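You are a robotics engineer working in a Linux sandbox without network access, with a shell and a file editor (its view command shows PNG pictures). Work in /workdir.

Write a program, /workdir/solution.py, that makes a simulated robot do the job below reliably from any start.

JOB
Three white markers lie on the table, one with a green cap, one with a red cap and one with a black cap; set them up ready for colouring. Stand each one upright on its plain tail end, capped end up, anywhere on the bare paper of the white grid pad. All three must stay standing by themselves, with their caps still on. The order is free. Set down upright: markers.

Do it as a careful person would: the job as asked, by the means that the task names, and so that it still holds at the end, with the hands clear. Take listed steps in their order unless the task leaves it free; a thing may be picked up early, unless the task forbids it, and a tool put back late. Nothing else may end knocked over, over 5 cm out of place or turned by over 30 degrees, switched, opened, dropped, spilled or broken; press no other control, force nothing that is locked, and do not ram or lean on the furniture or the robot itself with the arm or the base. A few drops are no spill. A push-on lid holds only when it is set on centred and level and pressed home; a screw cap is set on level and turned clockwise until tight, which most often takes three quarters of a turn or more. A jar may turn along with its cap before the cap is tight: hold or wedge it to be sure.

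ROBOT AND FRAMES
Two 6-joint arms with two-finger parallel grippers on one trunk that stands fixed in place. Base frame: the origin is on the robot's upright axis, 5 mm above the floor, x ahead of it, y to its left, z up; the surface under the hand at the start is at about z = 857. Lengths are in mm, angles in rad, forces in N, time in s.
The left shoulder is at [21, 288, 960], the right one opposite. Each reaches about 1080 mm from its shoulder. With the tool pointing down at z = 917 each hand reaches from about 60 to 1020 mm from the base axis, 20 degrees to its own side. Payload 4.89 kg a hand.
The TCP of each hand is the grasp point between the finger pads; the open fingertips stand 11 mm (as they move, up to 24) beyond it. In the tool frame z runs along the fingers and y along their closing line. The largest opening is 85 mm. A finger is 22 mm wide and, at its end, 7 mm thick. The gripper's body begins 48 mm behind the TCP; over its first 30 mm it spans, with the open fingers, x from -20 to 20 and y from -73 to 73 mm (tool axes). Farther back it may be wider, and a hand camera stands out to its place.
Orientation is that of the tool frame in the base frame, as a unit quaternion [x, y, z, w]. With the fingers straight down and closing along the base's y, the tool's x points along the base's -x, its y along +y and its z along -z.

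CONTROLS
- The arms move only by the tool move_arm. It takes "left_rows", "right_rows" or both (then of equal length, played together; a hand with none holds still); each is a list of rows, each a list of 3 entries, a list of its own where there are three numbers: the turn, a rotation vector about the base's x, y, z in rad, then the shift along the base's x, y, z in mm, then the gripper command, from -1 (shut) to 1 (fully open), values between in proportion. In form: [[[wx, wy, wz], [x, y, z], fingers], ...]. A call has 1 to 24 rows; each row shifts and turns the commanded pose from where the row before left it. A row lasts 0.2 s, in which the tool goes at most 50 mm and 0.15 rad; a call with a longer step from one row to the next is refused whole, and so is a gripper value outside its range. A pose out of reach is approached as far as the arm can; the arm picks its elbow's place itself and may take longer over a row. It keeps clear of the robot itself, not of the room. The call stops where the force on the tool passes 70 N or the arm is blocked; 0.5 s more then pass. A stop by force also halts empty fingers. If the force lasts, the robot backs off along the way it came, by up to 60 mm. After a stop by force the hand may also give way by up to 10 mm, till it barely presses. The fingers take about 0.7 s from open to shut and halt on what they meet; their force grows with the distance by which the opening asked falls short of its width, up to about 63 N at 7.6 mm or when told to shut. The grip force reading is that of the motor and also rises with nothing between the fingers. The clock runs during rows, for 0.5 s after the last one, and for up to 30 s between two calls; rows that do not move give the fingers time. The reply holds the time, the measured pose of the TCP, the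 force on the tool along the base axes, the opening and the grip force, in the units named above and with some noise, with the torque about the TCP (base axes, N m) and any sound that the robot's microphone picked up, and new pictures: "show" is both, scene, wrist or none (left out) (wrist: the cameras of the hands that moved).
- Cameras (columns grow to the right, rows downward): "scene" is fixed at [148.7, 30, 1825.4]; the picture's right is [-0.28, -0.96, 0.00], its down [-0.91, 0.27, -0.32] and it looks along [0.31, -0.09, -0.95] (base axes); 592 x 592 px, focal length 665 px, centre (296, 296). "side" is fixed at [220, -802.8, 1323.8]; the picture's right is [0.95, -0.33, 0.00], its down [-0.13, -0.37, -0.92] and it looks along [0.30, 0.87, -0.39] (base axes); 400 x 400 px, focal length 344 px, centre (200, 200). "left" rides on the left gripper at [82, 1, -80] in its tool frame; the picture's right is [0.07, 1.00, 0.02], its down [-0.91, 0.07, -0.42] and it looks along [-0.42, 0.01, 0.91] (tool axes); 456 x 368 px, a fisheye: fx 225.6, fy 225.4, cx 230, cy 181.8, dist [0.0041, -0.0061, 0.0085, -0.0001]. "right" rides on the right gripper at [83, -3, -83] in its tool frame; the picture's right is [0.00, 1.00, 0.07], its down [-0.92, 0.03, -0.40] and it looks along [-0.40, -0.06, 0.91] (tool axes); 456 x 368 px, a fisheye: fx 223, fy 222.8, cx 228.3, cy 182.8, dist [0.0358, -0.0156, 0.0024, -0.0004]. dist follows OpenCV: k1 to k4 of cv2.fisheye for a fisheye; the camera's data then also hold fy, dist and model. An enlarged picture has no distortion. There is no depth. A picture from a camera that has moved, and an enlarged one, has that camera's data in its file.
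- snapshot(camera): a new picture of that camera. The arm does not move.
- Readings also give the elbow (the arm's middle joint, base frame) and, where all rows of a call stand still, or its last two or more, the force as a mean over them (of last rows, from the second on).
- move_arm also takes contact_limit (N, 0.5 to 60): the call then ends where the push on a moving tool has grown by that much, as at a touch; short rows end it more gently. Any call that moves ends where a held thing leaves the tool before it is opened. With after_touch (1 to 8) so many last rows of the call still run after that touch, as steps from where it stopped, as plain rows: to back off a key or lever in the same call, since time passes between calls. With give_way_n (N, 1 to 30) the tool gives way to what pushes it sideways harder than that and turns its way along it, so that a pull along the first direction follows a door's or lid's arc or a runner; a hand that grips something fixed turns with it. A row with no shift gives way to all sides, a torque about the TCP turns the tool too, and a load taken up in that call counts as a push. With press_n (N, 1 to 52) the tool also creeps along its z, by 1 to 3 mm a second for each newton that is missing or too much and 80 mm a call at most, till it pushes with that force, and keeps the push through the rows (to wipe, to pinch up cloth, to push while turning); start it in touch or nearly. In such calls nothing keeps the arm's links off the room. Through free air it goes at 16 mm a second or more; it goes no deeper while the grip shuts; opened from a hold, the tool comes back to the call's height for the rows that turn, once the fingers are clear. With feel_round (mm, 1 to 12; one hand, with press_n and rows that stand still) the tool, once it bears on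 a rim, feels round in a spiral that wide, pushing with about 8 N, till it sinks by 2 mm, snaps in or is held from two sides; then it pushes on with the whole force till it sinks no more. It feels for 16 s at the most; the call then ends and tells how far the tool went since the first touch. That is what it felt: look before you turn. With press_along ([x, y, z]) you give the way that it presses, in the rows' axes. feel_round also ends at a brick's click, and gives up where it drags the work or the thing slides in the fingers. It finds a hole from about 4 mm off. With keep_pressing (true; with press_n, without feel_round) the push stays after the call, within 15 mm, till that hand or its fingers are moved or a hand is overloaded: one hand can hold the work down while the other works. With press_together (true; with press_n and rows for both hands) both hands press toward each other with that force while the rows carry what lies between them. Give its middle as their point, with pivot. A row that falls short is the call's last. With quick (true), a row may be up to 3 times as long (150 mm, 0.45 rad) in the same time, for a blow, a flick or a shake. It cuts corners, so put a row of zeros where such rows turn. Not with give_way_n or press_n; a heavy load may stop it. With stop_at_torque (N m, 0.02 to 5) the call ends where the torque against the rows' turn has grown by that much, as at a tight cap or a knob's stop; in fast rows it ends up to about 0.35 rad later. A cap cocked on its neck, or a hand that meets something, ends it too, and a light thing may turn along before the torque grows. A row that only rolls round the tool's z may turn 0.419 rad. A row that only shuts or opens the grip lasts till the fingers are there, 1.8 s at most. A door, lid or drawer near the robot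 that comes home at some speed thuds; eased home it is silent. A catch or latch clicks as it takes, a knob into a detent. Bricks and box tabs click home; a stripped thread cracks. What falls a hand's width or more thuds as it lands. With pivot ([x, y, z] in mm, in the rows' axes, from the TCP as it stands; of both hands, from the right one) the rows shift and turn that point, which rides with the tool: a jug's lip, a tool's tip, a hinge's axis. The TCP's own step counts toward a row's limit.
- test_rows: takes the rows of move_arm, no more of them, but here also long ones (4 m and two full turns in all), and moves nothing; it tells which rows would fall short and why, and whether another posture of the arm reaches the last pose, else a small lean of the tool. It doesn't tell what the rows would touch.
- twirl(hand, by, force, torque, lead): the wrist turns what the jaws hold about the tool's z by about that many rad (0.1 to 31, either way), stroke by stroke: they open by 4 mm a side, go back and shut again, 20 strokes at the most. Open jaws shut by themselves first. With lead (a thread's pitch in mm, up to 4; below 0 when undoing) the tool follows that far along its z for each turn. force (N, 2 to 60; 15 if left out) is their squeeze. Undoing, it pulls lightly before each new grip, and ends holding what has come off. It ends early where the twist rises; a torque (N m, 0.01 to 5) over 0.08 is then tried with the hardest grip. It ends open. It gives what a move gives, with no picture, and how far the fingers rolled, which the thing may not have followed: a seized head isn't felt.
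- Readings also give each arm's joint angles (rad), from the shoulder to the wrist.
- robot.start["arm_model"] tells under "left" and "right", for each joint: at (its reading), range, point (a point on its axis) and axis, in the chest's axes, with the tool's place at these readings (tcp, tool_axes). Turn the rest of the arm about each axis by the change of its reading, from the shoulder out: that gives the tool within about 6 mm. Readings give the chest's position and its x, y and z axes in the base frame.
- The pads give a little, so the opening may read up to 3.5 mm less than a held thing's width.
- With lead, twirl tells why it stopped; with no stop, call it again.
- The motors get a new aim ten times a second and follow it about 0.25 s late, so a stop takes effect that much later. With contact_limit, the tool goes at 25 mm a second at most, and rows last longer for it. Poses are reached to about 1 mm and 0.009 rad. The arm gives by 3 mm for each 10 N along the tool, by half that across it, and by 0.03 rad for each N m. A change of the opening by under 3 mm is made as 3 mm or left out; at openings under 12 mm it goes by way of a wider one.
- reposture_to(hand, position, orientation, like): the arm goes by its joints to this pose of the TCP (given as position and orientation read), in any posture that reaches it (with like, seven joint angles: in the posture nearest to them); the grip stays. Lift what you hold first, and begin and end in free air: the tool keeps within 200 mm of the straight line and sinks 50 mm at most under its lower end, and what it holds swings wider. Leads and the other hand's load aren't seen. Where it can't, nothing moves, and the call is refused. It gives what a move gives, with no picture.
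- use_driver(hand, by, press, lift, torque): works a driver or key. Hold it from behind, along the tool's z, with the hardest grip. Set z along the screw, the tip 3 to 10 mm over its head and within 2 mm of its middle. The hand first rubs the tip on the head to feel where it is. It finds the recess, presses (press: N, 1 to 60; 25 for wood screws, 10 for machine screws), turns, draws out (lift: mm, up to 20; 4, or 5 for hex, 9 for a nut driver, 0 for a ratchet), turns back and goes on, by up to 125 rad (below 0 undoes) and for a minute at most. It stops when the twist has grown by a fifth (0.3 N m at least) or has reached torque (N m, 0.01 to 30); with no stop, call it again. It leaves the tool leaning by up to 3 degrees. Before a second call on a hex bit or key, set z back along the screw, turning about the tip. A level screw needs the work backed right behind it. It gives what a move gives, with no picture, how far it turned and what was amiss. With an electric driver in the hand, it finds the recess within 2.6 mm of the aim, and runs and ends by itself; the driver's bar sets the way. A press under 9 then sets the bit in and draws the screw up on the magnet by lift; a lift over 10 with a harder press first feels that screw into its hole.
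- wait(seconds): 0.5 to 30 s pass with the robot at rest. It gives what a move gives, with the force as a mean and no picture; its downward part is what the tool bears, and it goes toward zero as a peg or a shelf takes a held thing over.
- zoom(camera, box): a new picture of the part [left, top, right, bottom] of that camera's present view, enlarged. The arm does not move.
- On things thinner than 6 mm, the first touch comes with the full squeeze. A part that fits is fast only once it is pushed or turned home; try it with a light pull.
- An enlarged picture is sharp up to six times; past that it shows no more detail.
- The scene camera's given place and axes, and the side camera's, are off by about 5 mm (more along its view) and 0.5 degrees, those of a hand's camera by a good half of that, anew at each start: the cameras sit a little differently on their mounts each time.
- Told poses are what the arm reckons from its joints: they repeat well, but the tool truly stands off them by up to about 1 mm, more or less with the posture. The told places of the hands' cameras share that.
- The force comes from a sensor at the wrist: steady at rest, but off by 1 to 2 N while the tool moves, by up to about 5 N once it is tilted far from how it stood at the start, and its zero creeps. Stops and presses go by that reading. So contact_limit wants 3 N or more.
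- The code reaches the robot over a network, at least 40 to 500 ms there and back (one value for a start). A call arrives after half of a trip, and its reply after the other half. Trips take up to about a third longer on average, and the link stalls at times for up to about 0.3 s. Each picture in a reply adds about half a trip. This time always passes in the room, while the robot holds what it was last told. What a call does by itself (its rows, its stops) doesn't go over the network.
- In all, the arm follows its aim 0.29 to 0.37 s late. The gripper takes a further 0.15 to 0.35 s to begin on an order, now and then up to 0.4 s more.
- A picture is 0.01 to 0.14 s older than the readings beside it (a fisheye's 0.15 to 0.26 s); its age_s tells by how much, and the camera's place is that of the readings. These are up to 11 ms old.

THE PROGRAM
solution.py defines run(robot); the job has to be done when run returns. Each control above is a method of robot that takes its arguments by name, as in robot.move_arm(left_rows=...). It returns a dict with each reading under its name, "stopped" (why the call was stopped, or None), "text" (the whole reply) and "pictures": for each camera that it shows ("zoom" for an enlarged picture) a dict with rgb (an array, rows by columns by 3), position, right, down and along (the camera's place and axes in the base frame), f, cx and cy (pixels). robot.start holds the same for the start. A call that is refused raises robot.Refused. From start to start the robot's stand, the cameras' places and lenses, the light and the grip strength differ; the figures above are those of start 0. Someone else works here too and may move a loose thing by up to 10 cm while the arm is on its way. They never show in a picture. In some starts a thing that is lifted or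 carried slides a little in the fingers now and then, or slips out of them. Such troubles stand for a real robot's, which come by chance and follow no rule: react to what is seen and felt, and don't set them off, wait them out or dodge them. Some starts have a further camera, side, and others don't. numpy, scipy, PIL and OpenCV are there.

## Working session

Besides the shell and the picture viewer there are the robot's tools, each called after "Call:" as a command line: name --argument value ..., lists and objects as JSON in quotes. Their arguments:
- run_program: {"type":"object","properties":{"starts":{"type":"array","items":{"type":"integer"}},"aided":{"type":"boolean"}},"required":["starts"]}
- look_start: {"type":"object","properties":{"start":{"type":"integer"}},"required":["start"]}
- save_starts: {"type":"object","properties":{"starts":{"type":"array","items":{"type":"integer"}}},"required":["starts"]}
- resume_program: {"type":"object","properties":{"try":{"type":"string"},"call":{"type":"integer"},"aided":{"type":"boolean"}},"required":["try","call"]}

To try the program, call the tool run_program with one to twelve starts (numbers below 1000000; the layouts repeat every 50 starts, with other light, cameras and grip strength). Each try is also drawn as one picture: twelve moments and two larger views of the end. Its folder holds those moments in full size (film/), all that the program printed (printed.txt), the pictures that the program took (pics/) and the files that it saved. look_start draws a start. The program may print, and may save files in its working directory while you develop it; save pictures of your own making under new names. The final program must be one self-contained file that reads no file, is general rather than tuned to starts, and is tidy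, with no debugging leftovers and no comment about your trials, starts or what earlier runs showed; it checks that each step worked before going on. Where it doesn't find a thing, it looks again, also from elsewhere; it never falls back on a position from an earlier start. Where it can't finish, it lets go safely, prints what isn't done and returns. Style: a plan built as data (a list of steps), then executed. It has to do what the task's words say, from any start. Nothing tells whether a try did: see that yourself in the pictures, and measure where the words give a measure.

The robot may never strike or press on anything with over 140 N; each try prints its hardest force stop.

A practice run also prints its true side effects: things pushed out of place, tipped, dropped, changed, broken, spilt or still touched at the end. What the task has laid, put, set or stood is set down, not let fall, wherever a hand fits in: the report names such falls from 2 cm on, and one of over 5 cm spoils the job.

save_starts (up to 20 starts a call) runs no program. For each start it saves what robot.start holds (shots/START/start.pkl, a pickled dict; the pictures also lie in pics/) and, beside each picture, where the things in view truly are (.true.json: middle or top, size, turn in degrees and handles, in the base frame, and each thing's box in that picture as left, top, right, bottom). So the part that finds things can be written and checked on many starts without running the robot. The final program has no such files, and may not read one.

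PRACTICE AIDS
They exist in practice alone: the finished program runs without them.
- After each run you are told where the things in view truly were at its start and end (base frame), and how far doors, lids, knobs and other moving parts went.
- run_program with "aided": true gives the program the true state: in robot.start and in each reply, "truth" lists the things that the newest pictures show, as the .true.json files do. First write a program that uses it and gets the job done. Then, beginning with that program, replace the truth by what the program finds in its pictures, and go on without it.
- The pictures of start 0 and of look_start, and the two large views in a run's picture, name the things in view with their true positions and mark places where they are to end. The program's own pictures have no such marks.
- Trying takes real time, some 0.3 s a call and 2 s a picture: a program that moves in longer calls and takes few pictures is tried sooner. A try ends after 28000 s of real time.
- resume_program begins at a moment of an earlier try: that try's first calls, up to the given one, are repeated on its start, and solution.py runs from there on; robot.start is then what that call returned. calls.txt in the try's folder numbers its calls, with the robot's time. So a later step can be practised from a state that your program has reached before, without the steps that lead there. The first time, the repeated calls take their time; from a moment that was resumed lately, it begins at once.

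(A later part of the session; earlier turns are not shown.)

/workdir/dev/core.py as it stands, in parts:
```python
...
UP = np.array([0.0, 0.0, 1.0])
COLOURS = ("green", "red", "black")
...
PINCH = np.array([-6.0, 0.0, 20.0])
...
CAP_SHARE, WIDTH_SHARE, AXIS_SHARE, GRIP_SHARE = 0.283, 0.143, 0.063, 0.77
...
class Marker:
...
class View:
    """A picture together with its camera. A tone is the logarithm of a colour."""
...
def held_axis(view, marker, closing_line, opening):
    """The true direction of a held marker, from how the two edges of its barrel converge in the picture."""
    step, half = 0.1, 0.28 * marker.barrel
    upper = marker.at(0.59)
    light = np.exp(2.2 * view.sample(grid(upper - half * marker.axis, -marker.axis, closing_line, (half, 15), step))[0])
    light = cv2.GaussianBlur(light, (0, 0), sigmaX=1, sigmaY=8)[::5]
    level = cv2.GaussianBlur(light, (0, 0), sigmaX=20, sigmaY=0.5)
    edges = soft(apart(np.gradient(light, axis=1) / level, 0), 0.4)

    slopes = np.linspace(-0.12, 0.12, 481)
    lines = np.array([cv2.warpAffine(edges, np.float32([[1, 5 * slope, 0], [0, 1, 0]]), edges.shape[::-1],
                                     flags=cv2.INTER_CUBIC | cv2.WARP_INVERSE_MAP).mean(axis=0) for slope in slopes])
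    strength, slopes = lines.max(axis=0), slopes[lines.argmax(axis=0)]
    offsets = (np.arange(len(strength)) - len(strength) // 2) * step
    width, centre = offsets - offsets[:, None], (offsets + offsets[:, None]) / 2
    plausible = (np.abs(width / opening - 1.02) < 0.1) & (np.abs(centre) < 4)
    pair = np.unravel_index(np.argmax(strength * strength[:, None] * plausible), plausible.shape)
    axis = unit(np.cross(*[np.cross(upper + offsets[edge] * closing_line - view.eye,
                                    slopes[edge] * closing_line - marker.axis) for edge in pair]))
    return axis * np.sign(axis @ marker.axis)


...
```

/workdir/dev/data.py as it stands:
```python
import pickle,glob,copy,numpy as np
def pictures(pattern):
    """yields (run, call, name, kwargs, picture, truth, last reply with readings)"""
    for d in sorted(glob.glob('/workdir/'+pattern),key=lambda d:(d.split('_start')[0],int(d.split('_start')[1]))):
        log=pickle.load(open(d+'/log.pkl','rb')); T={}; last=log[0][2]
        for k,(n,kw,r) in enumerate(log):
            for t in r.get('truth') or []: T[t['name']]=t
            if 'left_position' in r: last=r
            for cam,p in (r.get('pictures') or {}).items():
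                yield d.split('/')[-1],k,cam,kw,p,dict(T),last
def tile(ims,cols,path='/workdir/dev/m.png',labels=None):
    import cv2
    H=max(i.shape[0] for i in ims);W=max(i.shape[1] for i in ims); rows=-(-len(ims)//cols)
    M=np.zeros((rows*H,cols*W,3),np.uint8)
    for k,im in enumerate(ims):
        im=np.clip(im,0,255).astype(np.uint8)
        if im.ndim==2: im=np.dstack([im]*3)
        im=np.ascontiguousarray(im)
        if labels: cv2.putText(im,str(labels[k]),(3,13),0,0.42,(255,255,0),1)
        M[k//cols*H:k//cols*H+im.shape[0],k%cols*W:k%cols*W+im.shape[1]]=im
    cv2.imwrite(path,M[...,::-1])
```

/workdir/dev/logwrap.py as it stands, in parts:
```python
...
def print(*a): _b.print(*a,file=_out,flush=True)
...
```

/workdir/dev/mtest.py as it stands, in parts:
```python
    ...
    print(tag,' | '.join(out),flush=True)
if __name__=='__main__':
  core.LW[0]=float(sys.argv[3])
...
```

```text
truly, at the start (base frame, mm): green marker middle [365.0, -138.0, 754.0], turned 82.0 degrees; grid paper pad middle [649.0, 36.0, 751.0], turned -89.0 degrees; red marker middle [361.0, 138.0, 754.0], turned 101.0 degrees; black marker middle [373.0, -1.0, 754.0], turned 103.0 degrees; round greeting stamp middle [590.0, -414.0, 755.0], turned 91.0 degrees; stamp positioner lid middle [586.0, -430.0, 759.0], turned to -0.0 degrees (shut 0.0, open 174.0); stamp positioner middle [594.0, -430.0, 753.0], turned -89.0 degrees; tea stamp case spine middle [728.0, 257.0, 761.0], turned to -0.0 degrees (shut 0.0, open 90.0); test print card middle [781.0, -428.0, 747.0], its own corners [[702.0, -398.0, 747.0], [734.0, -498.0, 747.0], [859.0, -458.0, 747.0], [827.0, -358.0, 747.0]], 100% lying open; tea stamp case sleeve middle [729.0, 187.0, 768.0], turned to -0.0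 degrees (shut 0.0, open 5.0); tea stamp case lid middle [729.0, 182.0, 766.0], turned to -0.0 degrees (shut 0.0, open 90.0); tea stamp case middle [729.0, 186.0, 757.0], turned -89.0 degrees; black ink cube lid middle [740.0, -543.0, 765.0], turned -130.0 degrees; garden stamp case middle [597.0, 448.0, 753.0], turned -88.0 degrees; black ink cube middle [740.0, -543.0, 756.0], turned -130.0 degrees; moth stamp middle [776.0, 464.0, 751.0], turned -91.0 degrees
truly, at the end (base frame, mm): green marker middle [557.0, -150.0, 822.0], turned -30.0 degrees; grid paper pad middle [649.0, 36.0, 751.0], turned -89.0 degrees; red marker middle [551.0, 142.0, 822.0], turned 16.0 degrees; black marker middle [550.0, -19.0, 822.0], turned 58.0 degrees; stamp positioner lid middle [586.0, -430.0, 759.0], turned to -0.0 degrees (shut 0.0, open 174.0); round greeting stamp middle [590.0, -414.0, 755.0], turned 91.0 degrees; stamp positioner middle [594.0, -430.0, 753.0], turned -89.0 degrees; garden stamp case middle [597.0, 448.0, 753.0], turned -88.0 degrees; green marker cap middle [557.0, -150.0, 882.0], turned -30.0 degrees; red marker cap middle [551.0, 142.0, 882.0], turned 16.0 degrees; garden stamp case spine middle [594.0, 528.0, 750.0], turned to 90.0 degrees (shut 0.0, open 90.0); red ink pad lid middle [552.0, -595.0, 763.0], turned to -0.0 degrees (shut 0.0, open 118.0); red ink pad middle [553.0, -595.0, 754.0], turned -80.0 degrees; garden stamp case sleeve middle [590.0, 607.0, 749.0], turned to -0.0 degrees (shut 0.0, open 5.0); garden stamp case lid middle [590.0, 612.0, 752.0], turned to 90.0 degrees (shut 0.0, open 90.0); purple ink cube lid middle [674.0, -611.0, 765.0], turned -106.0 degrees
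truly, parts that move: stamp positioner lid turns from 0 (shut) to 174 (open) degrees: -0 at the start, -0 to -0 on the way, -0 at the end; tea stamp case spine turns from 0 (shut) to 90 (open) degrees: -0 at the start, -0 to -0 on the way, -0 at the end; tea stamp case sleeve turns from 0 (shut) to 5 (open) degrees: -0 at the start, -0 to -0 on the way, -0 at the end; tea stamp case lid turns from 0 (shut) to 90 (open) degrees: -0 at the start, -0 to -0 on the way, -0 at the end; month stamp case spine turns from 0 (shut) to 90 (open) degrees: -0 at the start, -0 to -0 on the way, -0 at the end; red ink pad lid turns from 0 (shut) to 118 (open) degrees: -0 at the start, -0 to -0 on the way, -0 at the end; garden stamp case spine turns from 0 (shut) to 90 (open) degrees: 90 at the start, 90 to 90 on the way, 90 at the end; garden stamp case sleeve turns from 0 (shut) to 5 (open) degrees: -0 at the start, -0 to -0 on the way, -0 at the end

start 39: the program ran to its end; ended at 176 s after 71 calls; force stops 0; side effects: none; picture: runs/008_start39/film.png
truly, at the start (base frame, mm): green marker middle [382.0, -110.0, 871.0], turned 90.0 degrees; grid paper pad middle [686.0, 75.0, 868.0], turned -88.0 degrees; red marker middle [406.0, 23.0, 871.0], turned 84.0 degrees; black marker middle [372.0, 185.0, 871.0], turned 107.0 degrees; green marker cap middle [443.0, -114.0, 871.0], turned 93.0 degrees; black marker cap middle [432.0, 200.0, 871.0], turned 110.0 degrees; tea stamp case sleeve middle [765.0, 233.0, 886.0], turned to -0.0 degrees (shut 0.0, open 5.0); tea stamp case lid middle [765.0, 228.0, 884.0], turned to -0.0 degrees (shut 0.0, open 90.0); tea stamp case spine middle [762.0, 305.0, 879.0], turned to -0.0 degrees (shut 0.0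, open 90.0); tea stamp case middle [765.0, 232.0, 875.0], turned -88.0 degrees; round greeting stamp middle [636.0, -391.0, 872.0], turned 92.0 degrees; red marker cap middle [467.0, 14.0, 871.0], turned 88.0 degrees; stamp positioner lid middle [633.0, -407.0, 876.0], turned to -0.0 degrees (shut 0.0, open 174.0); stamp positioner middle [641.0, -407.0, 870.0], turned -88.0 degrees; garden stamp case middle [622.0, 498.0, 870.0], turned -86.0 degrees; gift tag stamp middle [793.0, 84.0, 876.0], turned -129.0 degrees
truly, at the end (base frame, mm): green marker middle [590.0, -113.0, 942.0], turned -30.0 degrees; grid paper pad middle [686.0, 75.0, 868.0], turned -88.0 degrees; red marker middle [588.0, 26.0, 942.0], turned -15.0 degrees; black marker middle [574.0, 238.0, 942.0], turned 15.0 degrees; black marker cap middle [574.0, 238.0, 1004.0], turned 15.0 degrees; tumbler middle [335.0, 574.0, 916.0], turned -162.0 degrees; stamp positioner lid middle [633.0, -407.0, 876.0], turned to -0.0 degrees (shut 0.0, open 174.0); round greeting stamp middle [636.0, -391.0, 872.0], turned 92.0 degrees; stamp positioner middle [641.0, -407.0, 870.0], turned -88.0 degrees; garden stamp case middle [622.0, 498.0, 870.0], turned -86.0 degrees; red ink pad lid middle [602.0, -578.0, 880.0], turned to -0.0 degrees (shut 0.0, open 118.0); red ink pad middle [603.0, -578.0, 871.0], turned -79.0 degrees; green marker cap middle [590.0, -113.0, 1004.0], turned -30.0 degrees; garden stamp case spine middle [617.0, 581.0, 867.0], turned to 90.0 degrees (shut 0.0, open 90.0); garden stamp case sleeve middle [612.0, 662.0, 867.0], turned to -0.0 degrees (shut 0.0, open 5.0); garden stamp case lid middle [611.0, 667.0, 869.0], turned to 90.0 degrees (shut 0.0, open 90.0)
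truly, parts that move: tea stamp case sleeve turns from 0 (shut) to 5 (open) degrees: -0 at the start, -0 to -0 on the way, -0 at the end; tea stamp case lid turns from 0 (shut) to 90 (open) degrees: -0 at the start, -0 to -0 on the way, -0 at the end; tea stamp case spine turns from 0 (shut) to 90 (open) degrees: -0 at the start, -0 to -0 on the way, -0 at the end; stamp positioner lid turns from 0 (shut) to 174 (open) degrees: -0 at the start, -0 to -0 on the way, -0 at the end; month stamp case spine turns from 0 (shut) to 90 (open) degrees: -0 at the start, -0 to -0 on the way, -0 at the end; garden stamp case spine turns from 0 (shut) to 90 (open) degrees: 90 at the start, 90 to 90 on the way, 90 at the end; garden stamp case sleeve turns from 0 (shut) to 5 (open) degrees: -0 at the start, -0 to -0 on the way, -0 at the end; garden stamp case lid turns from 0 (shut) to 90 (open) degrees: 90 at the start, 90 to 90 on the way, 90 at the end
```

```bash
cd /workdir; cat runs/008_start28/out.txt; for i in 29 30 32 33 34 35 36 37 38 39; do echo == $i; grep -v '^    ' runs/008_start$i/out.txt; done
```

```text
    find_table 785.4
    find_table 780.1
    find_offset [3. 3. 0.]
    find_paper 156
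    find_lying g[379, -5, 790] a-6 L117 s2.63 | r[413, -161, 790] a15 L113 s2.71 | b[376, 165, 790] a-8 L117 s2.51
    choose_transfer green far  l l30 dir   0 s[579.  -3. 789.] T783 
    find_lying g[378, -4, 790] a-6 L120 s2.57
    find_lying g[378, -5, 790] a-6 L120 s2.60
    held_axis tilt 1.6 open 16.3
    held_axis tilt 4.0 open 16.3
    held_axis tilt 1.6 open 16.3
    seen_standing ('green', True)
    find_paper 107
    seen_standing ('green', True)
    find_lying r[413, -161, 788] a15 L117 s2.71 | b[376, 166, 788] a-8 L117 s2.47
    choose_transfer red far  l l30 dir -15 s[ 593. -153.  787.] T781 cl7.7
    find_lying r[413, -162, 788] a15 L120 s2.57
    find_lying r[412, -162, 788] a15 L120 s2.61
    held_axis tilt 2.5 open 16.3
    held_axis tilt 2.7 open 16.3
    held_axis tilt 1.4 open 16.3
    seen_standing ('red', True)
    find_paper 79
    seen_standing ('green', True)
    seen_standing ('red', True)
    find_lying b[376, 166, 788] a-8 L117 s2.48
    choose_transfer black far  r l30 dir  15 s[579. 167. 787.] T781 
    find_lying b[376, 161, 788] a-10 L117 s2.47
    find_lying b[375, 162, 788] a-9 L120 s2.50
    held_axis tilt 11.7 open 16.3
    held_axis tilt 20.7 open 16.3
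    held_axis tilt 18.5 open 16.3
Setback in set down: nothing was felt below the hand
    find_paper 77
    seen_standing ('green', True)
    seen_standing ('red', True)
    find_lying b[380, 160, 788] a-10 L117 s2.52
    choose_transfer black far  r l30 dir  15 s[579. 168. 787.] T781 
    find_lying b[381, 157, 788] a-10 L117 s2.47
    find_lying b[380, 157, 788] a-8 L120 s2.49
    held_axis tilt 29.9 open 16.3
    held_axis tilt 21.2 open 16.3
Setback in set down: nothing was felt below the hand
    find_paper 80
    seen_standing ('green', True)
    seen_standing ('red', True)
    find_lying b[386, 155, 788] a-8 L117 s2.53
    choose_transfer black far  r l30 dir  15 s[579. 167. 787.] T781 
    find_lying b[387, 150, 788] a-10 L117 s2.46
    find_lying b[387, 153, 788] a-7 L120 s2.45
Setback in carry: stopped in row 7 (right hand): the held thing left the tool; the commanded pose is now the measured one
    find_paper 80
    seen_standing ('green', True)
    seen_standing ('red', True)
    find_lying b[406, 109, 788] a-4 L117 s2.39
    choose_transfer black far  r l30 dir  15 s[579. 168. 787.] T781 
    find_lying b[408, 106, 788] a-4 L117 s2.26
    find_lying b[408, 105, 788] a-4 L117 s2.28
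    held_axis tilt 33.5 open 16.3
Setback in set down: nothing was felt below the hand
    find_paper 77
    seen_standing ('green', True)
    seen_standing ('red', True)
    find_lying b[410, 106, 788] a-5 L117 s2.40
    choose_transfer black far  r l30 dir  15 s[579. 167. 787.] T781 
    find_lying b[411, 103, 788] a-5 L117 s2.25
    find_lying b[412, 103, 788] a-4 L120 s2.26
Setback in carry: stopped in row 8 (right hand): the held thing left the tool; the commanded pose is now the measured one
    find_paper 77
    seen_standing ('green', True)
    seen_standing ('red', True)
    find_lying b[442, 110, 788] a0 L117 s2.38
    choose_transfer black far  r l30 dir  15 s[579. 167. 787.] T781 
    find_lying b[443, 106, 788] a-2 L117 s2.24
    find_lying b[443, 106, 788] a-2 L120 s2.18
    held_axis tilt 28.3 open 16.3
    held_axis tilt 32.6 open 16.3
    held_axis tilt 38.1 open 16.3
Setback in set down: nothing was felt below the hand
    find_paper 77
    seen_standing ('green', True)
    seen_standing ('red', True)
    find_lying b[444, 104, 788] a-3 L117 s2.46
Not done: the black marker is not standing
cpu 66.4
== 29
Setback in carry: stopped in row 7 (left hand): the held thing left the tool; the commanded pose is now the measured one
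Setback in carry: stopped in row 6 (left hand): the held thing left the tool; the commanded pose is now the measured one
Setback in carry: stopped in row 15 (left hand): the held thing left the tool; the commanded pose is now the measured one
All three markers stand on the pad.
cpu 43.2
== 30
All three markers stand on the pad.
cpu 23.7
== 32
Setback in carry: stopped in row 11 (left hand): the held thing left the tool; the commanded pose is now the measured one
Setback in carry: stopped in row 6 (right hand): the held thing left the tool; the commanded pose is now the measured one
All three markers stand on the pad.
cpu 36.4
== 33
Setback in carry: stopped in row 10 (left hand): the held thing left the tool; the commanded pose is now the measured one
All three markers stand on the pad.
cpu 29.7
== 34
All three markers stand on the pad.
cpu 22.1
== 35
All three markers stand on the pad.
cpu 24.2
== 36
All three markers stand on the pad.
cpu 22.9
== 37
All three markers stand on the pad.
cpu 22.7
== 38
Setback in carry: stopped in row 4 (left hand): the held thing left the tool; the commanded pose is now the measured one
Setback in carry: stopped in row 5 (left hand): the held thing left the tool; the commanded pose is now the measured one
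Setback in carry: stopped in row 7 (left hand): the held thing left the tool; the commanded pose is now the measured one
Setback in set down: nothing was felt below the hand
All three markers stand on the pad.
cpu 49.3
== 39
All three markers stand on the pad.
cpu 22.8
```

```bash
cd /workdir/dev && cat > v1.py <<'E'
import sys
from data import *
ims=[];lab=[]
for run,k,cam,kw,p,T,last in pictures(sys.argv[1]):
    if cam=='zoom' and 'straighten' in kw['_stack']:
        side=kw['camera']; pos=np.array(last[side+'_position'])
        best=min([c for c in ('green','red','black') if c+' marker' in T],key=lambda c:np.linalg.norm(np.array(T[c+' marker']['middle'])-pos))
        t=T[best+' marker']
        ims.append(p['rgb']); lab.append(f"{run[9:]} {k} {best}")
        print(run,k,best,p['rgb'].shape,{a:b for a,b in t.items() if a not in('name',)},np.round(pos))
tile(ims,int(sys.argv[2]),labels=lab)
E
python v1.py 'runs/008_start28' 6
```

```text
Traceback (most recent call last):
  File "/workdir/dev/v1.py", line 7, in <module>
    best=min([c for c in ('green','red','black') if c+' marker' in T],key=lambda c:np.linalg.norm(np.array(T[c+' marker']['middle'])-pos))
  File "/workdir/dev/v1.py", line 7, in <lambda>
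    best=min([c for c in ('green','red','black') if c+' marker' in T],key=lambda c:np.linalg.norm(np.array(T[c+' marker']['middle'])-pos))
                                                                                                           ~~~~~~~~~~~~~~^^^^^^^^^^
KeyError: 'middle'
```

View /workdir/dev/m.png

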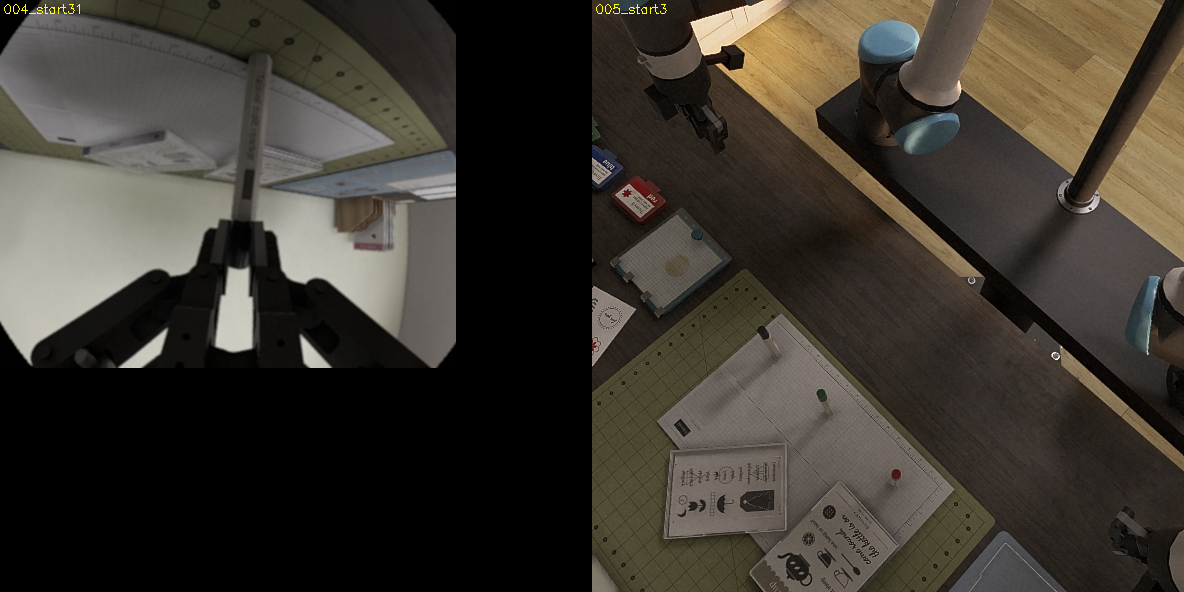

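```bash
cd /workdir/dev && python - <<'E'
from data import *
for run,k,cam,kw,p,T,last in pictures('runs/008_start28'):
    pass
print(T['black marker']); print(T['black marker cap'])
E
sed -n 1,40p h2.py
```

```text
{'name': 'black marker', 'centre': [440.0, 107.0, 789.0], 'size': [15.0, 16.0, 140.0], 'yaw': -91.0, 'tilt': 90, 'foot_top_z': [778.0, 799.0]}
{'name': 'black marker cap', 'centre': [501.0, 106.0, 789.0], 'size': [14.0, 14.0, 32.0], 'yaw': -91.0, 'tilt': 90, 'foot_top_z': [779.0, 798.0]}
import sys,time; sys.path.insert(0,'dev')
from core import *
import core
from data import *
cases=[]
for run,k,cam,kw,p,T,last in pictures(sys.argv[1]):
    if cam=='zoom' and kw['camera']!='scene':
        side=kw['camera']; R=Rotation.from_quat(last[side+'_orientation']).as_matrix(); pinch=last[side+'_position']+R@PINCH
        if last[side+'_opening']<8 or R[2,0]>0: continue
        c=min(COLOURS,key=lambda c:np.linalg.norm(T[c+' marker']['centre']-pinch)); t=T[c+' marker']; L=t['size'][2]*113/139
        cases.append((f'{run} {k}',p,Marker(c,pinch-UP*GRIP_SHARE*L,UP,L),R[:,1],max(last[side+'_opening'],L*.138),t['tilt']))
for half in eval(sys.argv[2]):
    core.HALF[:]=half; res=[]
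    for tag,p,m,y,o,tilt in cases:
        a=held_axis(View(p),m,y,o); e=core.DEBUG['e']; res.append((tilt,np.degrees(np.arccos(a[2]))-tilt,np.diff(e[1])[0]/o))
    res=np.array(res); z=res[:,0]<8
    print(half,'rms',np.sqrt(np.mean(res[z,1]**2)).round(2),np.sort(np.abs(res[z,1]))[-4:].round(1),'| big',np.sort(np.abs(res[~z,1]))[-4:].round(1),'w',np.percentile(res[:,2],[0,5,50,95,100]).round(2),flush=True)
```

```bash
cd /workdir/dev && sed -i "s/\['middle'\]/['centre']/" v1.py && python v1.py 'runs/008_start28' 5
```

```text
008_start28 22 green (456, 456, 3) {'centre': [581.0, -4.0, 893.0], 'size': [15.0, 16.0, 140.0], 'yaw': 0.0, 'tilt': 2, 'foot_top_z': [823.0, 963.0]} [559.  -4. 917.]
008_start28 25 green (456, 456, 3) {'centre': [580.0, -4.0, 858.0], 'size': [15.0, 16.0, 140.0], 'yaw': 0.0, 'tilt': 2, 'foot_top_z': [787.0, 928.0]} [559.  -4. 882.]
008_start28 28 green (456, 456, 3) {'centre': [579.0, -3.0, 858.0], 'size': [15.0, 16.0, 140.0], 'yaw': 0.0, 'tilt': 2, 'foot_top_z': [787.0, 928.0]} [559.  -4. 883.]
008_start28 47 red (456, 456, 3) {'centre': [595.0, -153.0, 887.0], 'size': [15.0, 16.0, 140.0], 'yaw': -14.0, 'tilt': 2, 'foot_top_z': [817.0, 958.0]} [ 574. -148.  917.]
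008_start28 50 red (456, 456, 3) {'centre': [595.0, -153.0, 858.0], 'size': [15.0, 16.0, 140.0], 'yaw': -14.0, 'tilt': 2, 'foot_top_z': [787.0, 928.0]} [ 573. -147.  887.]
008_start28 53 red (456, 456, 3) {'centre': [593.0, -153.0, 857.0], 'size': [15.0, 16.0, 140.0], 'yaw': -14.0, 'tilt': 1, 'foot_top_z': [787.0, 928.0]} [ 573. -148.  888.]
008_start28 71 black (456, 456, 3) {'centre': [578.0, 167.0, 889.0], 'size': [15.0, 16.0, 140.0], 'yaw': 16.0, 'tilt': 1, 'foot_top_z': [818.0, 959.0]} [560. 161. 913.]
008_start28 75 black (456, 456, 3) {'centre': [575.0, 166.0, 857.0], 'size': [15.0, 16.0, 140.0], 'yaw': 16.0, 'tilt': 12, 'foot_top_z': [787.0, 928.0]} [561. 162. 886.]
008_start28 78 black (456, 456, 3) {'centre': [568.0, 164.0, 850.0], 'size': [15.0, 16.0, 140.0], 'yaw': 15.0, 'tilt': 33, 'foot_top_z': [787.0, 913.0]} [565. 163. 882.]
008_start28 100 black (456, 456, 3) {'centre': [578.0, 167.0, 889.0], 'size': [15.0, 16.0, 140.0], 'yaw': 16.0, 'tilt': 1, 'foot_top_z': [819.0, 959.0]} [559. 162. 913.]
008_start28 105 black (456, 456, 3) {'centre': [568.0, 166.0, 852.0], 'size': [15.0, 16.0, 140.0], 'yaw': 17.0, 'tilt': 30, 'foot_top_z': [787.0, 916.0]} [564. 164. 883.]
008_start28 141 black (456, 456, 3) {'centre': [579.0, 169.0, 887.0], 'size': [15.0, 16.0, 140.0], 'yaw': -45.0, 'tilt': 1, 'foot_top_z': [816.0, 957.0]} [560. 163. 913.]
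008_start28 178 black (456, 456, 3) {'centre': [577.0, 166.0, 887.0], 'size': [15.0, 16.0, 140.0], 'yaw': -47.0, 'tilt': 3, 'foot_top_z': [816.0, 958.0]} [560. 161. 913.]
008_start28 183 black (456, 456, 3) {'centre': [567.0, 165.0, 851.0], 'size': [15.0, 16.0, 140.0], 'yaw': -51.0, 'tilt': 32, 'foot_top_z': [786.0, 916.0]} [565. 162. 882.]
008_start28 186 black (456, 456, 3) {'centre': [578.0, 167.0, 858.0], 'size': [15.0, 16.0, 140.0], 'yaw': -47.0, 'tilt': 1, 'foot_top_z': [787.0, 928.0]} [559. 162. 882.]
```

View /workdir/dev/m.png

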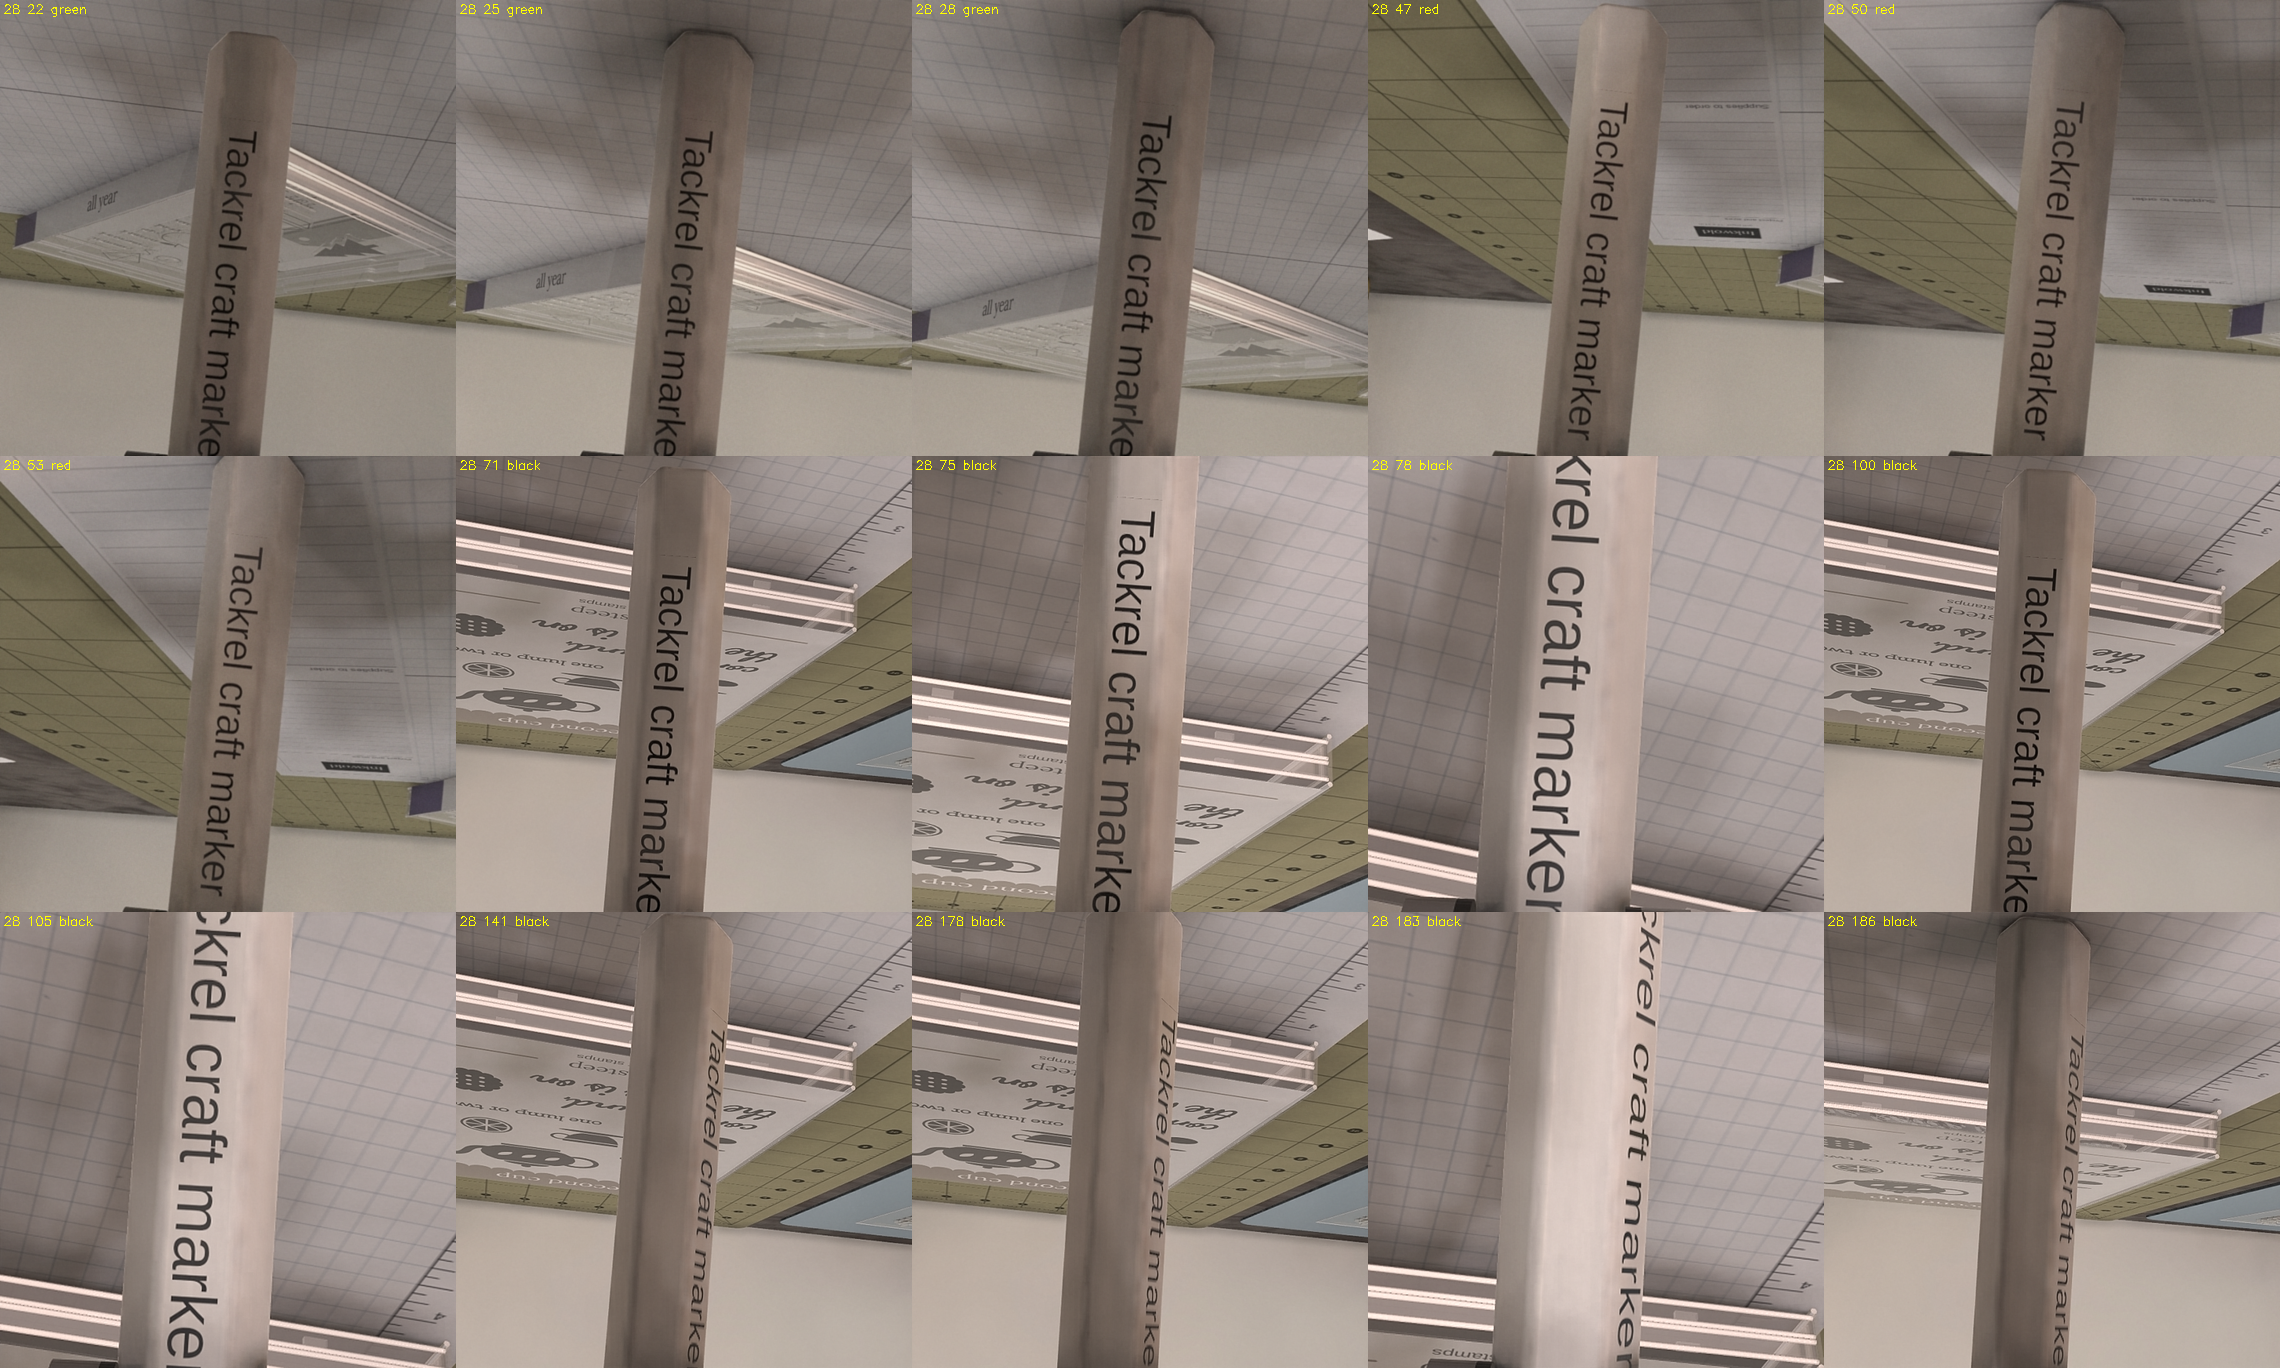

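```bash
cd /workdir/dev && cat > h3.py <<'E'
import sys,time,inspect
from core import *
import core
from data import *
def get_cases(pattern):
    cases=[]
    for run,k,cam,kw,p,T,last in pictures(pattern):
        if cam=='zoom' and kw['camera']!='scene':
            side=kw['camera']; R=Rotation.from_quat(last[side+'_orientation']).as_matrix(); pinch=last[side+'_position']+R@PINCH
            if not 8<last[side+'_opening']<20 or R[2,0]>0: continue
            c=min(COLOURS,key=lambda c:np.linalg.norm(T[c+' marker']['centre']-pinch)); t=T[c+' marker']; L=t['size'][2]*113/139
            cases.append((f'{run} {k} {side[0]}',p,Marker(c,pinch-UP*GRIP_SHARE*L,UP,L),R[:,1],last[side+'_opening'],t['tilt']))
    return cases
if __name__=='__main__':
    src=inspect.getsource(core.held_axis).replace("< 4)","< LIM)").replace("return axis * np.sign(axis @ marker.axis)","return axis * np.sign(axis @ marker.axis), offsets[list(pair)], strength[list(pair)]")
    exec(src,core.__dict__)
    for tag,p,m,y,o,tilt in get_cases(sys.argv[1]):
        out=[]
        for core.LIM in (4,7):
            a,e,s=core.held_axis(View(p),m,y,o); out.append(f"{np.degrees(np.arccos(a[2])):5.1f} c{e.mean():5.1f} w{np.diff(e)[0]/o:.2f} s{np.round(s,2)}")
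        print(tag,tilt,*out,sep=' | ')
E
python h3.py 'runs/008_start[23]8'
```

```text
008_start28 22 l | 2 |   2.2 c -1.0 w1.02 s[0.24 0.19] |   2.2 c -1.0 w1.02 s[0.24 0.19]
008_start28 25 l | 2 |   2.7 c -1.3 w1.02 s[0.2  0.19] |   2.7 c -1.3 w1.02 s[0.2  0.19]
008_start28 28 l | 2 |   1.3 c -0.9 w1.04 s[0.25 0.19] |   1.3 c -0.9 w1.04 s[0.25 0.19]
008_start28 47 l | 2 |   2.9 c -1.0 w1.02 s[0.27 0.24] |   2.9 c -1.0 w1.02 s[0.27 0.24]
008_start28 50 l | 2 |   1.8 c -0.9 w1.02 s[0.22 0.24] |   1.8 c -0.9 w1.02 s[0.22 0.24]
008_start28 53 l | 1 |   0.7 c -1.3 w1.04 s[0.17 0.17] |   0.7 c -1.3 w1.04 s[0.17 0.17]
008_start28 71 r | 1 |   9.7 c -4.0 w0.94 s[0.1  0.24] |   1.8 c -4.5 w0.99 s[0.33 0.24]
008_start28 75 r | 12 |  20.6 c -3.9 w0.92 s[0.07 0.22] |  13.1 c -4.9 w1.03 s[0.21 0.22]
008_start28 78 r | 33 |  20.2 c -4.0 w0.93 s[0.11 0.06] |  18.0 c -4.4 w0.92 s[0.1  0.19]
008_start28 100 r | 1 |  37.1 c -3.9 w1.11 s[0.29 0.04] |   0.6 c -5.1 w1.00 s[0.32 0.23]
008_start28 105 r | 30 |  21.1 c -3.2 w0.92 s[0.09 0.19] |  31.1 c -4.6 w1.09 s[0.2  0.19]
008_start28 141 r | 1 |  32.8 c -4.0 w1.09 s[0.33 0.12] |   1.0 c -4.7 w1.00 s[0.33 0.24]
008_start28 178 r | 3 |  30.6 c -3.9 w1.11 s[0.31 0.1 ] |   4.1 c -5.3 w0.96 s[0.33 0.22]
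008_start28 183 r | 32 |  32.3 c -4.0 w1.10 s[0.21 0.17] |  31.5 c -4.4 w1.04 s[0.21 0.25]
008_start28 186 r | 1 |  38.5 c -3.9 w1.11 s[0.26 0.09] |   0.7 c -5.1 w1.00 s[0.33 0.24]
008_start38 65 l | 0 |   0.5 c -2.2 w1.04 s[0.35 0.13] |   0.5 c -2.2 w1.04 s[0.35 0.13]
008_start38 68 l | 0 |   0.2 c -2.2 w1.04 s[0.36 0.15] |   0.2 c -2.2 w1.04 s[0.36 0.15]
008_start38 86 r | 10 |  33.3 c -4.0 w0.98 s[0.35 0.12] |  29.1 c -4.3 w0.93 s[0.35 0.13]
008_start38 91 r | 50 |  49.9 c  0.6 w0.93 s[0.35 0.15] |  49.9 c  0.6 w0.93 s[0.35 0.15]
008_start38 95 r | 4 |  47.8 c -4.0 w0.99 s[0.4  0.11] |  38.1 c -4.5 w0.93 s[0.41 0.15]
008_start38 119 l | 13 |  12.0 c -1.9 w0.98 s[0.26 0.23] |  12.0 c -1.9 w0.98 s[0.26 0.23]
008_start38 124 l | 2 |   2.9 c -2.1 w1.03 s[0.23 0.18] |   2.9 c -2.1 w1.03 s[0.23 0.18]
008_start38 142 r | 1 |   0.5 c -2.3 w1.02 s[0.37 0.16] |   0.5 c -2.3 w1.02 s[0.37 0.16]
008_start38 145 r | 0 |   0.3 c -2.7 w1.02 s[0.39 0.16] |   0.3 c -2.7 w1.02 s[0.39 0.16]
```

```bash
cd /workdir/dev && python v1.py 'runs/008_start38' 5 | cut -c1-200
```

```text
008_start38 65 black (456, 456, 3) {'centre': [550.0, -18.0, 853.0], 'size': [15.0, 16.0, 138.0], 'yaw': 61.0, 'tilt': 0, 'foot_top_z': [784.0, 922.0]} [530. -18. 880.]
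008_start38 68 black (456, 456, 3) {'centre': [551.0, -19.0, 822.0], 'size': [15.0, 16.0, 138.0], 'yaw': 58.0, 'tilt': 0, 'foot_top_z': [753.0, 891.0]} [530. -19. 849.]
008_start38 86 red (456, 456, 3) {'centre': [544.0, 140.0, 822.0], 'size': [15.0, 16.0, 138.0], 'yaw': 16.0, 'tilt': 10, 'foot_top_z': [753.0, 891.0]} [532. 136. 880.]
008_start38 91 red (456, 456, 3) {'centre': [513.0, 134.0, 800.0], 'size': [15.0, 16.0, 138.0], 'yaw': 16.0, 'tilt': 50, 'foot_top_z': [750.0, 849.0]} [539. 138. 853.]
008_start38 95 red (456, 456, 3) {'centre': [551.0, 142.0, 822.0], 'size': [15.0, 16.0, 138.0], 'yaw': 15.0, 'tilt': 4, 'foot_top_z': [753.0, 892.0]} [531. 136. 876.]
008_start38 119 green (456, 456, 3) {'centre': [560.0, -151.0, 846.0], 'size': [15.0, 16.0, 138.0], 'yaw': -30.0, 'tilt': 13, 'foot_top_z': [777.0, 915.0]} [ 535. -137.  878.]
008_start38 124 green (456, 456, 3) {'centre': [555.0, -149.0, 822.0], 'size': [15.0, 16.0, 138.0], 'yaw': -30.0, 'tilt': 2, 'foot_top_z': [753.0, 891.0]} [ 536. -138.  859.]
008_start38 142 red (456, 456, 3) {'centre': [552.0, 142.0, 857.0], 'size': [15.0, 16.0, 138.0], 'yaw': 16.0, 'tilt': 1, 'foot_top_z': [788.0, 926.0]} [532. 137. 881.]
008_start38 145 red (456, 456, 3) {'centre': [551.0, 142.0, 822.0], 'size': [15.0, 16.0, 138.0], 'yaw': 16.0, 'tilt': 0, 'foot_top_z': [753.0, 891.0]} [532. 137. 846.]
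```

View /workdir/dev/m.png

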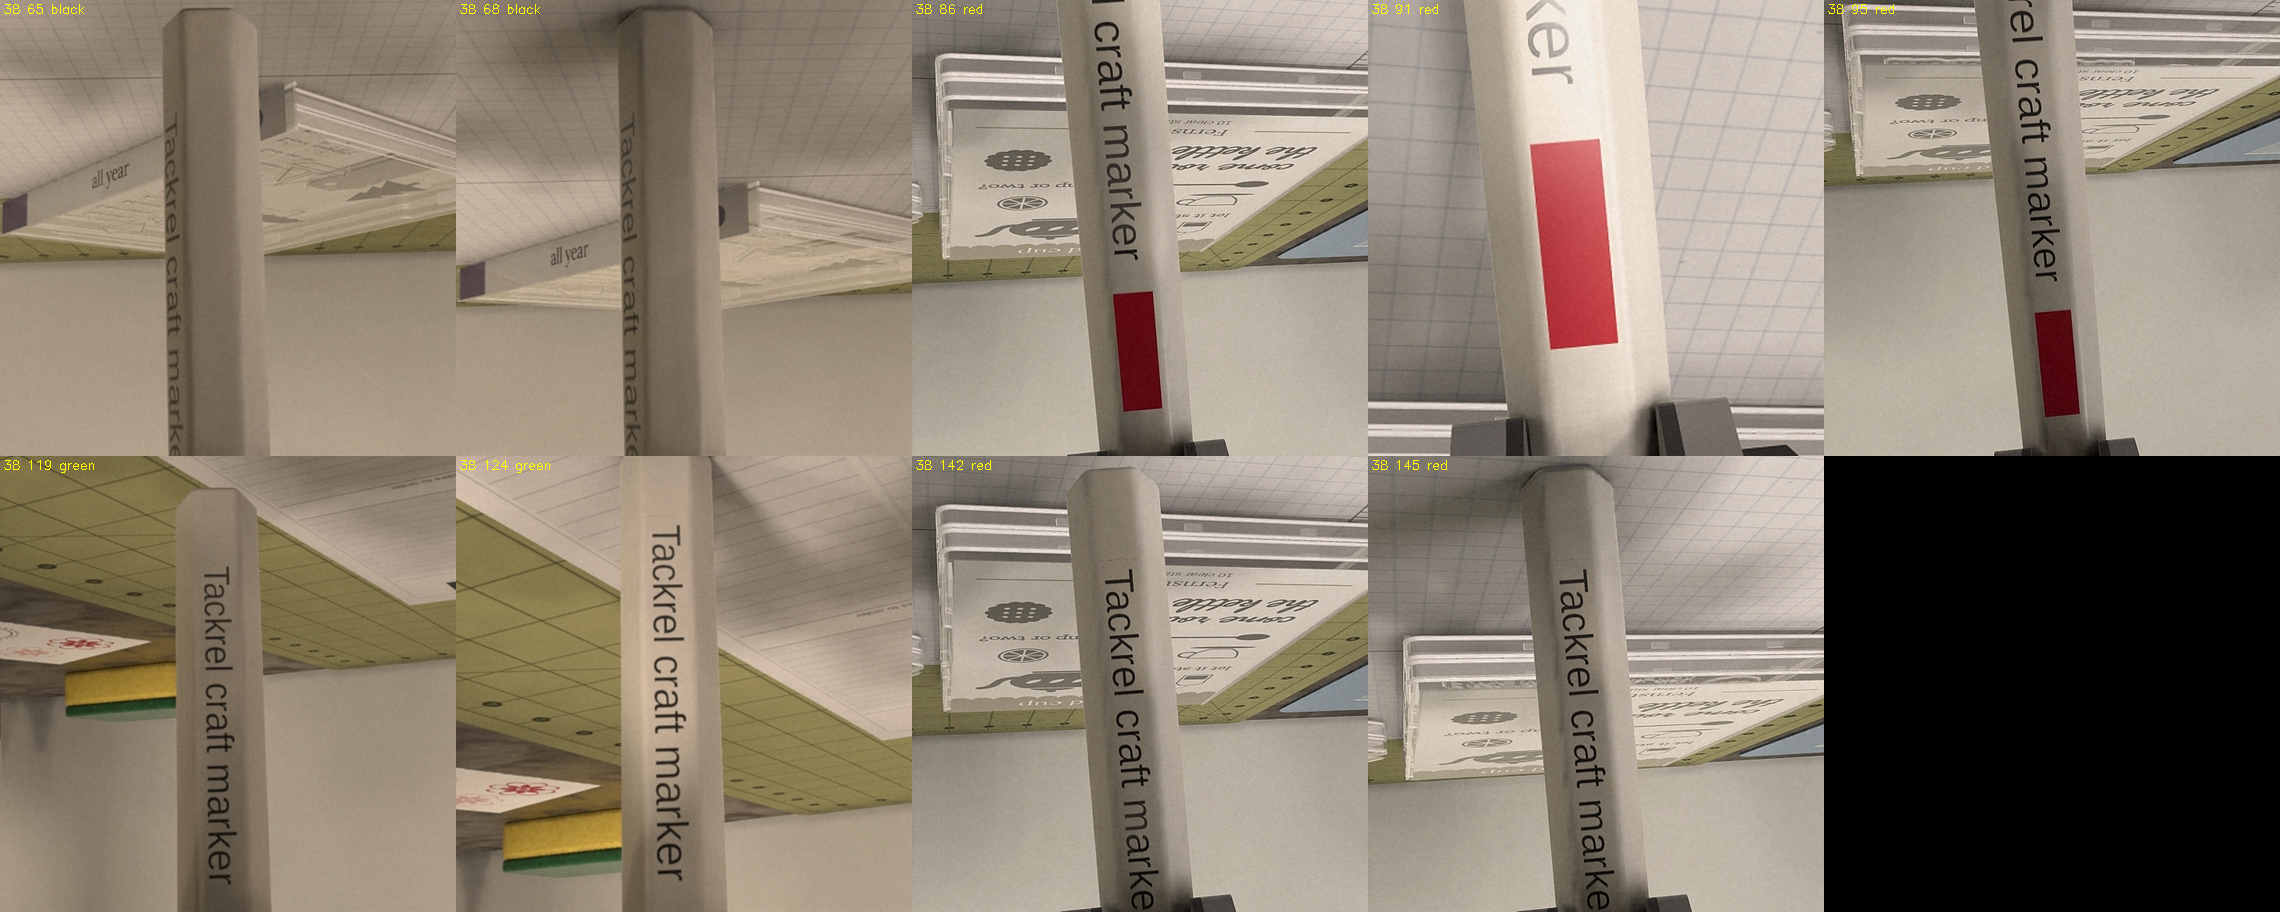

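```bash
cd /workdir/dev && cat > h4.py <<'E'
import sys,time,inspect,pickle,os
from core import *
import core
from data import *
def get_cases(pattern):
    import glob
    cases=[]
    for d in sorted(glob.glob('/workdir/'+pattern)):
        log=pickle.load(open(d+'/log.pkl','rb')); T={}; last=log[0][2]; width={}
        for k,(n,kw,r) in enumerate(log):
            for t in r.get('truth') or []: T[t['name']]=t
            if 'left_position' in r:
                for s in ('left','right'):
                    if last[s+'_opening']>20 and r[s+'_opening']<20: width[s]=r[s+'_opening']
                last=r
            p=(r.get('pictures') or {}).get('zoom')
            if p is None or kw['camera']=='scene': continue
            side=kw['camera']; R=Rotation.from_quat(last[side+'_orientation']).as_matrix(); pinch=last[side+'_position']+R@PINCH
            if not 8<last[side+'_opening']<20 or R[2,0]>0: continue
            c=min(COLOURS,key=lambda c:np.linalg.norm(T[c+' marker']['centre']-pinch)); t=T[c+' marker']; L=t['size'][2]*113/139
            cases.append((f'{d[14:]} {k} {side[0]}',p,Marker(c,pinch-UP*GRIP_SHARE*L,UP,L),R[:,1],width[side],t['tilt']))
    return cases
if __name__=='__main__':
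    cases=get_cases(sys.argv[1])
    src=inspect.getsource(core.held_axis).replace("< 4)","< LIM)").replace("(half, 15)","(half, 22)").replace("return axis * np.sign(axis @ marker.axis)","return axis * np.sign(axis @ marker.axis), offsets[list(pair)], strength[list(pair)]")
    exec(src,core.__dict__); core.LIM=9; res=[]
    for tag,p,m,y,o,tilt in cases:
        a,e,s=core.held_axis(View(p),m,y,o); est=np.degrees(np.arccos(a[2])); res.append((tilt,est-tilt,e.mean(),np.diff(e)[0]/o,s.min(),np.degrees(a@y)))
        if abs(est-tilt)>2: print(tag,tilt,f"{est:5.1f} c{e.mean():5.1f} w{np.diff(e)[0]/o:.2f} s{np.round(s,2)}")
    res=np.array(res); print(len(res),'rms',np.sqrt(np.mean(res[res[:,0]<8,1]**2)))
    for j,n in ((2,'centre'),(3,'width'),(4,'strength'),(5,'side')): print(n,np.percentile(res[:,j],[0,5,50,95,100]).round(2))
E
python h4.py 'runs/00[4-8]*'
```

```text
005_start10 44 r 0   2.5 c  0.5 w1.00 s[0.23 0.23]
005_start10 68 l 1   3.3 c  0.1 w1.01 s[0.31 0.29]
005_start15 19 r 0   2.3 c  3.3 w0.97 s[0.27 0.36]
005_start15 69 r 0   2.1 c  3.3 w0.95 s[0.21 0.43]
005_start17 21 l 0   2.0 c -1.4 w1.02 s[0.22 0.28]
005_start3 20 l 0   2.1 c -1.7 w1.08 s[0.19 0.23]
006_start12 18 l 16  19.2 c  2.4 w1.03 s[0.12 0.12]
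006_start12 35 r 16  13.8 c  0.6 w1.07 s[0.16 0.17]
006_start20 19 r 16  13.8 c  2.0 w1.06 s[0.25 0.29]
006_start22 35 l 12  14.6 c  2.0 w1.02 s[0.12 0.18]
008_start33 84 r 3   6.2 c  4.0 w1.03 s[0.25 0.24]
008_start33 88 r 4   6.4 c  4.0 w1.03 s[0.22 0.18]
218 rms 0.8571355438897718
centre [-5.8  -2.92 -0.02  2.43  4.05]
width [0.92 0.96 1.   1.07 1.12]
strength [0.09 0.13 0.2  0.32 0.36]
side [-4.05 -0.93 -0.04  0.95  1.42]
```

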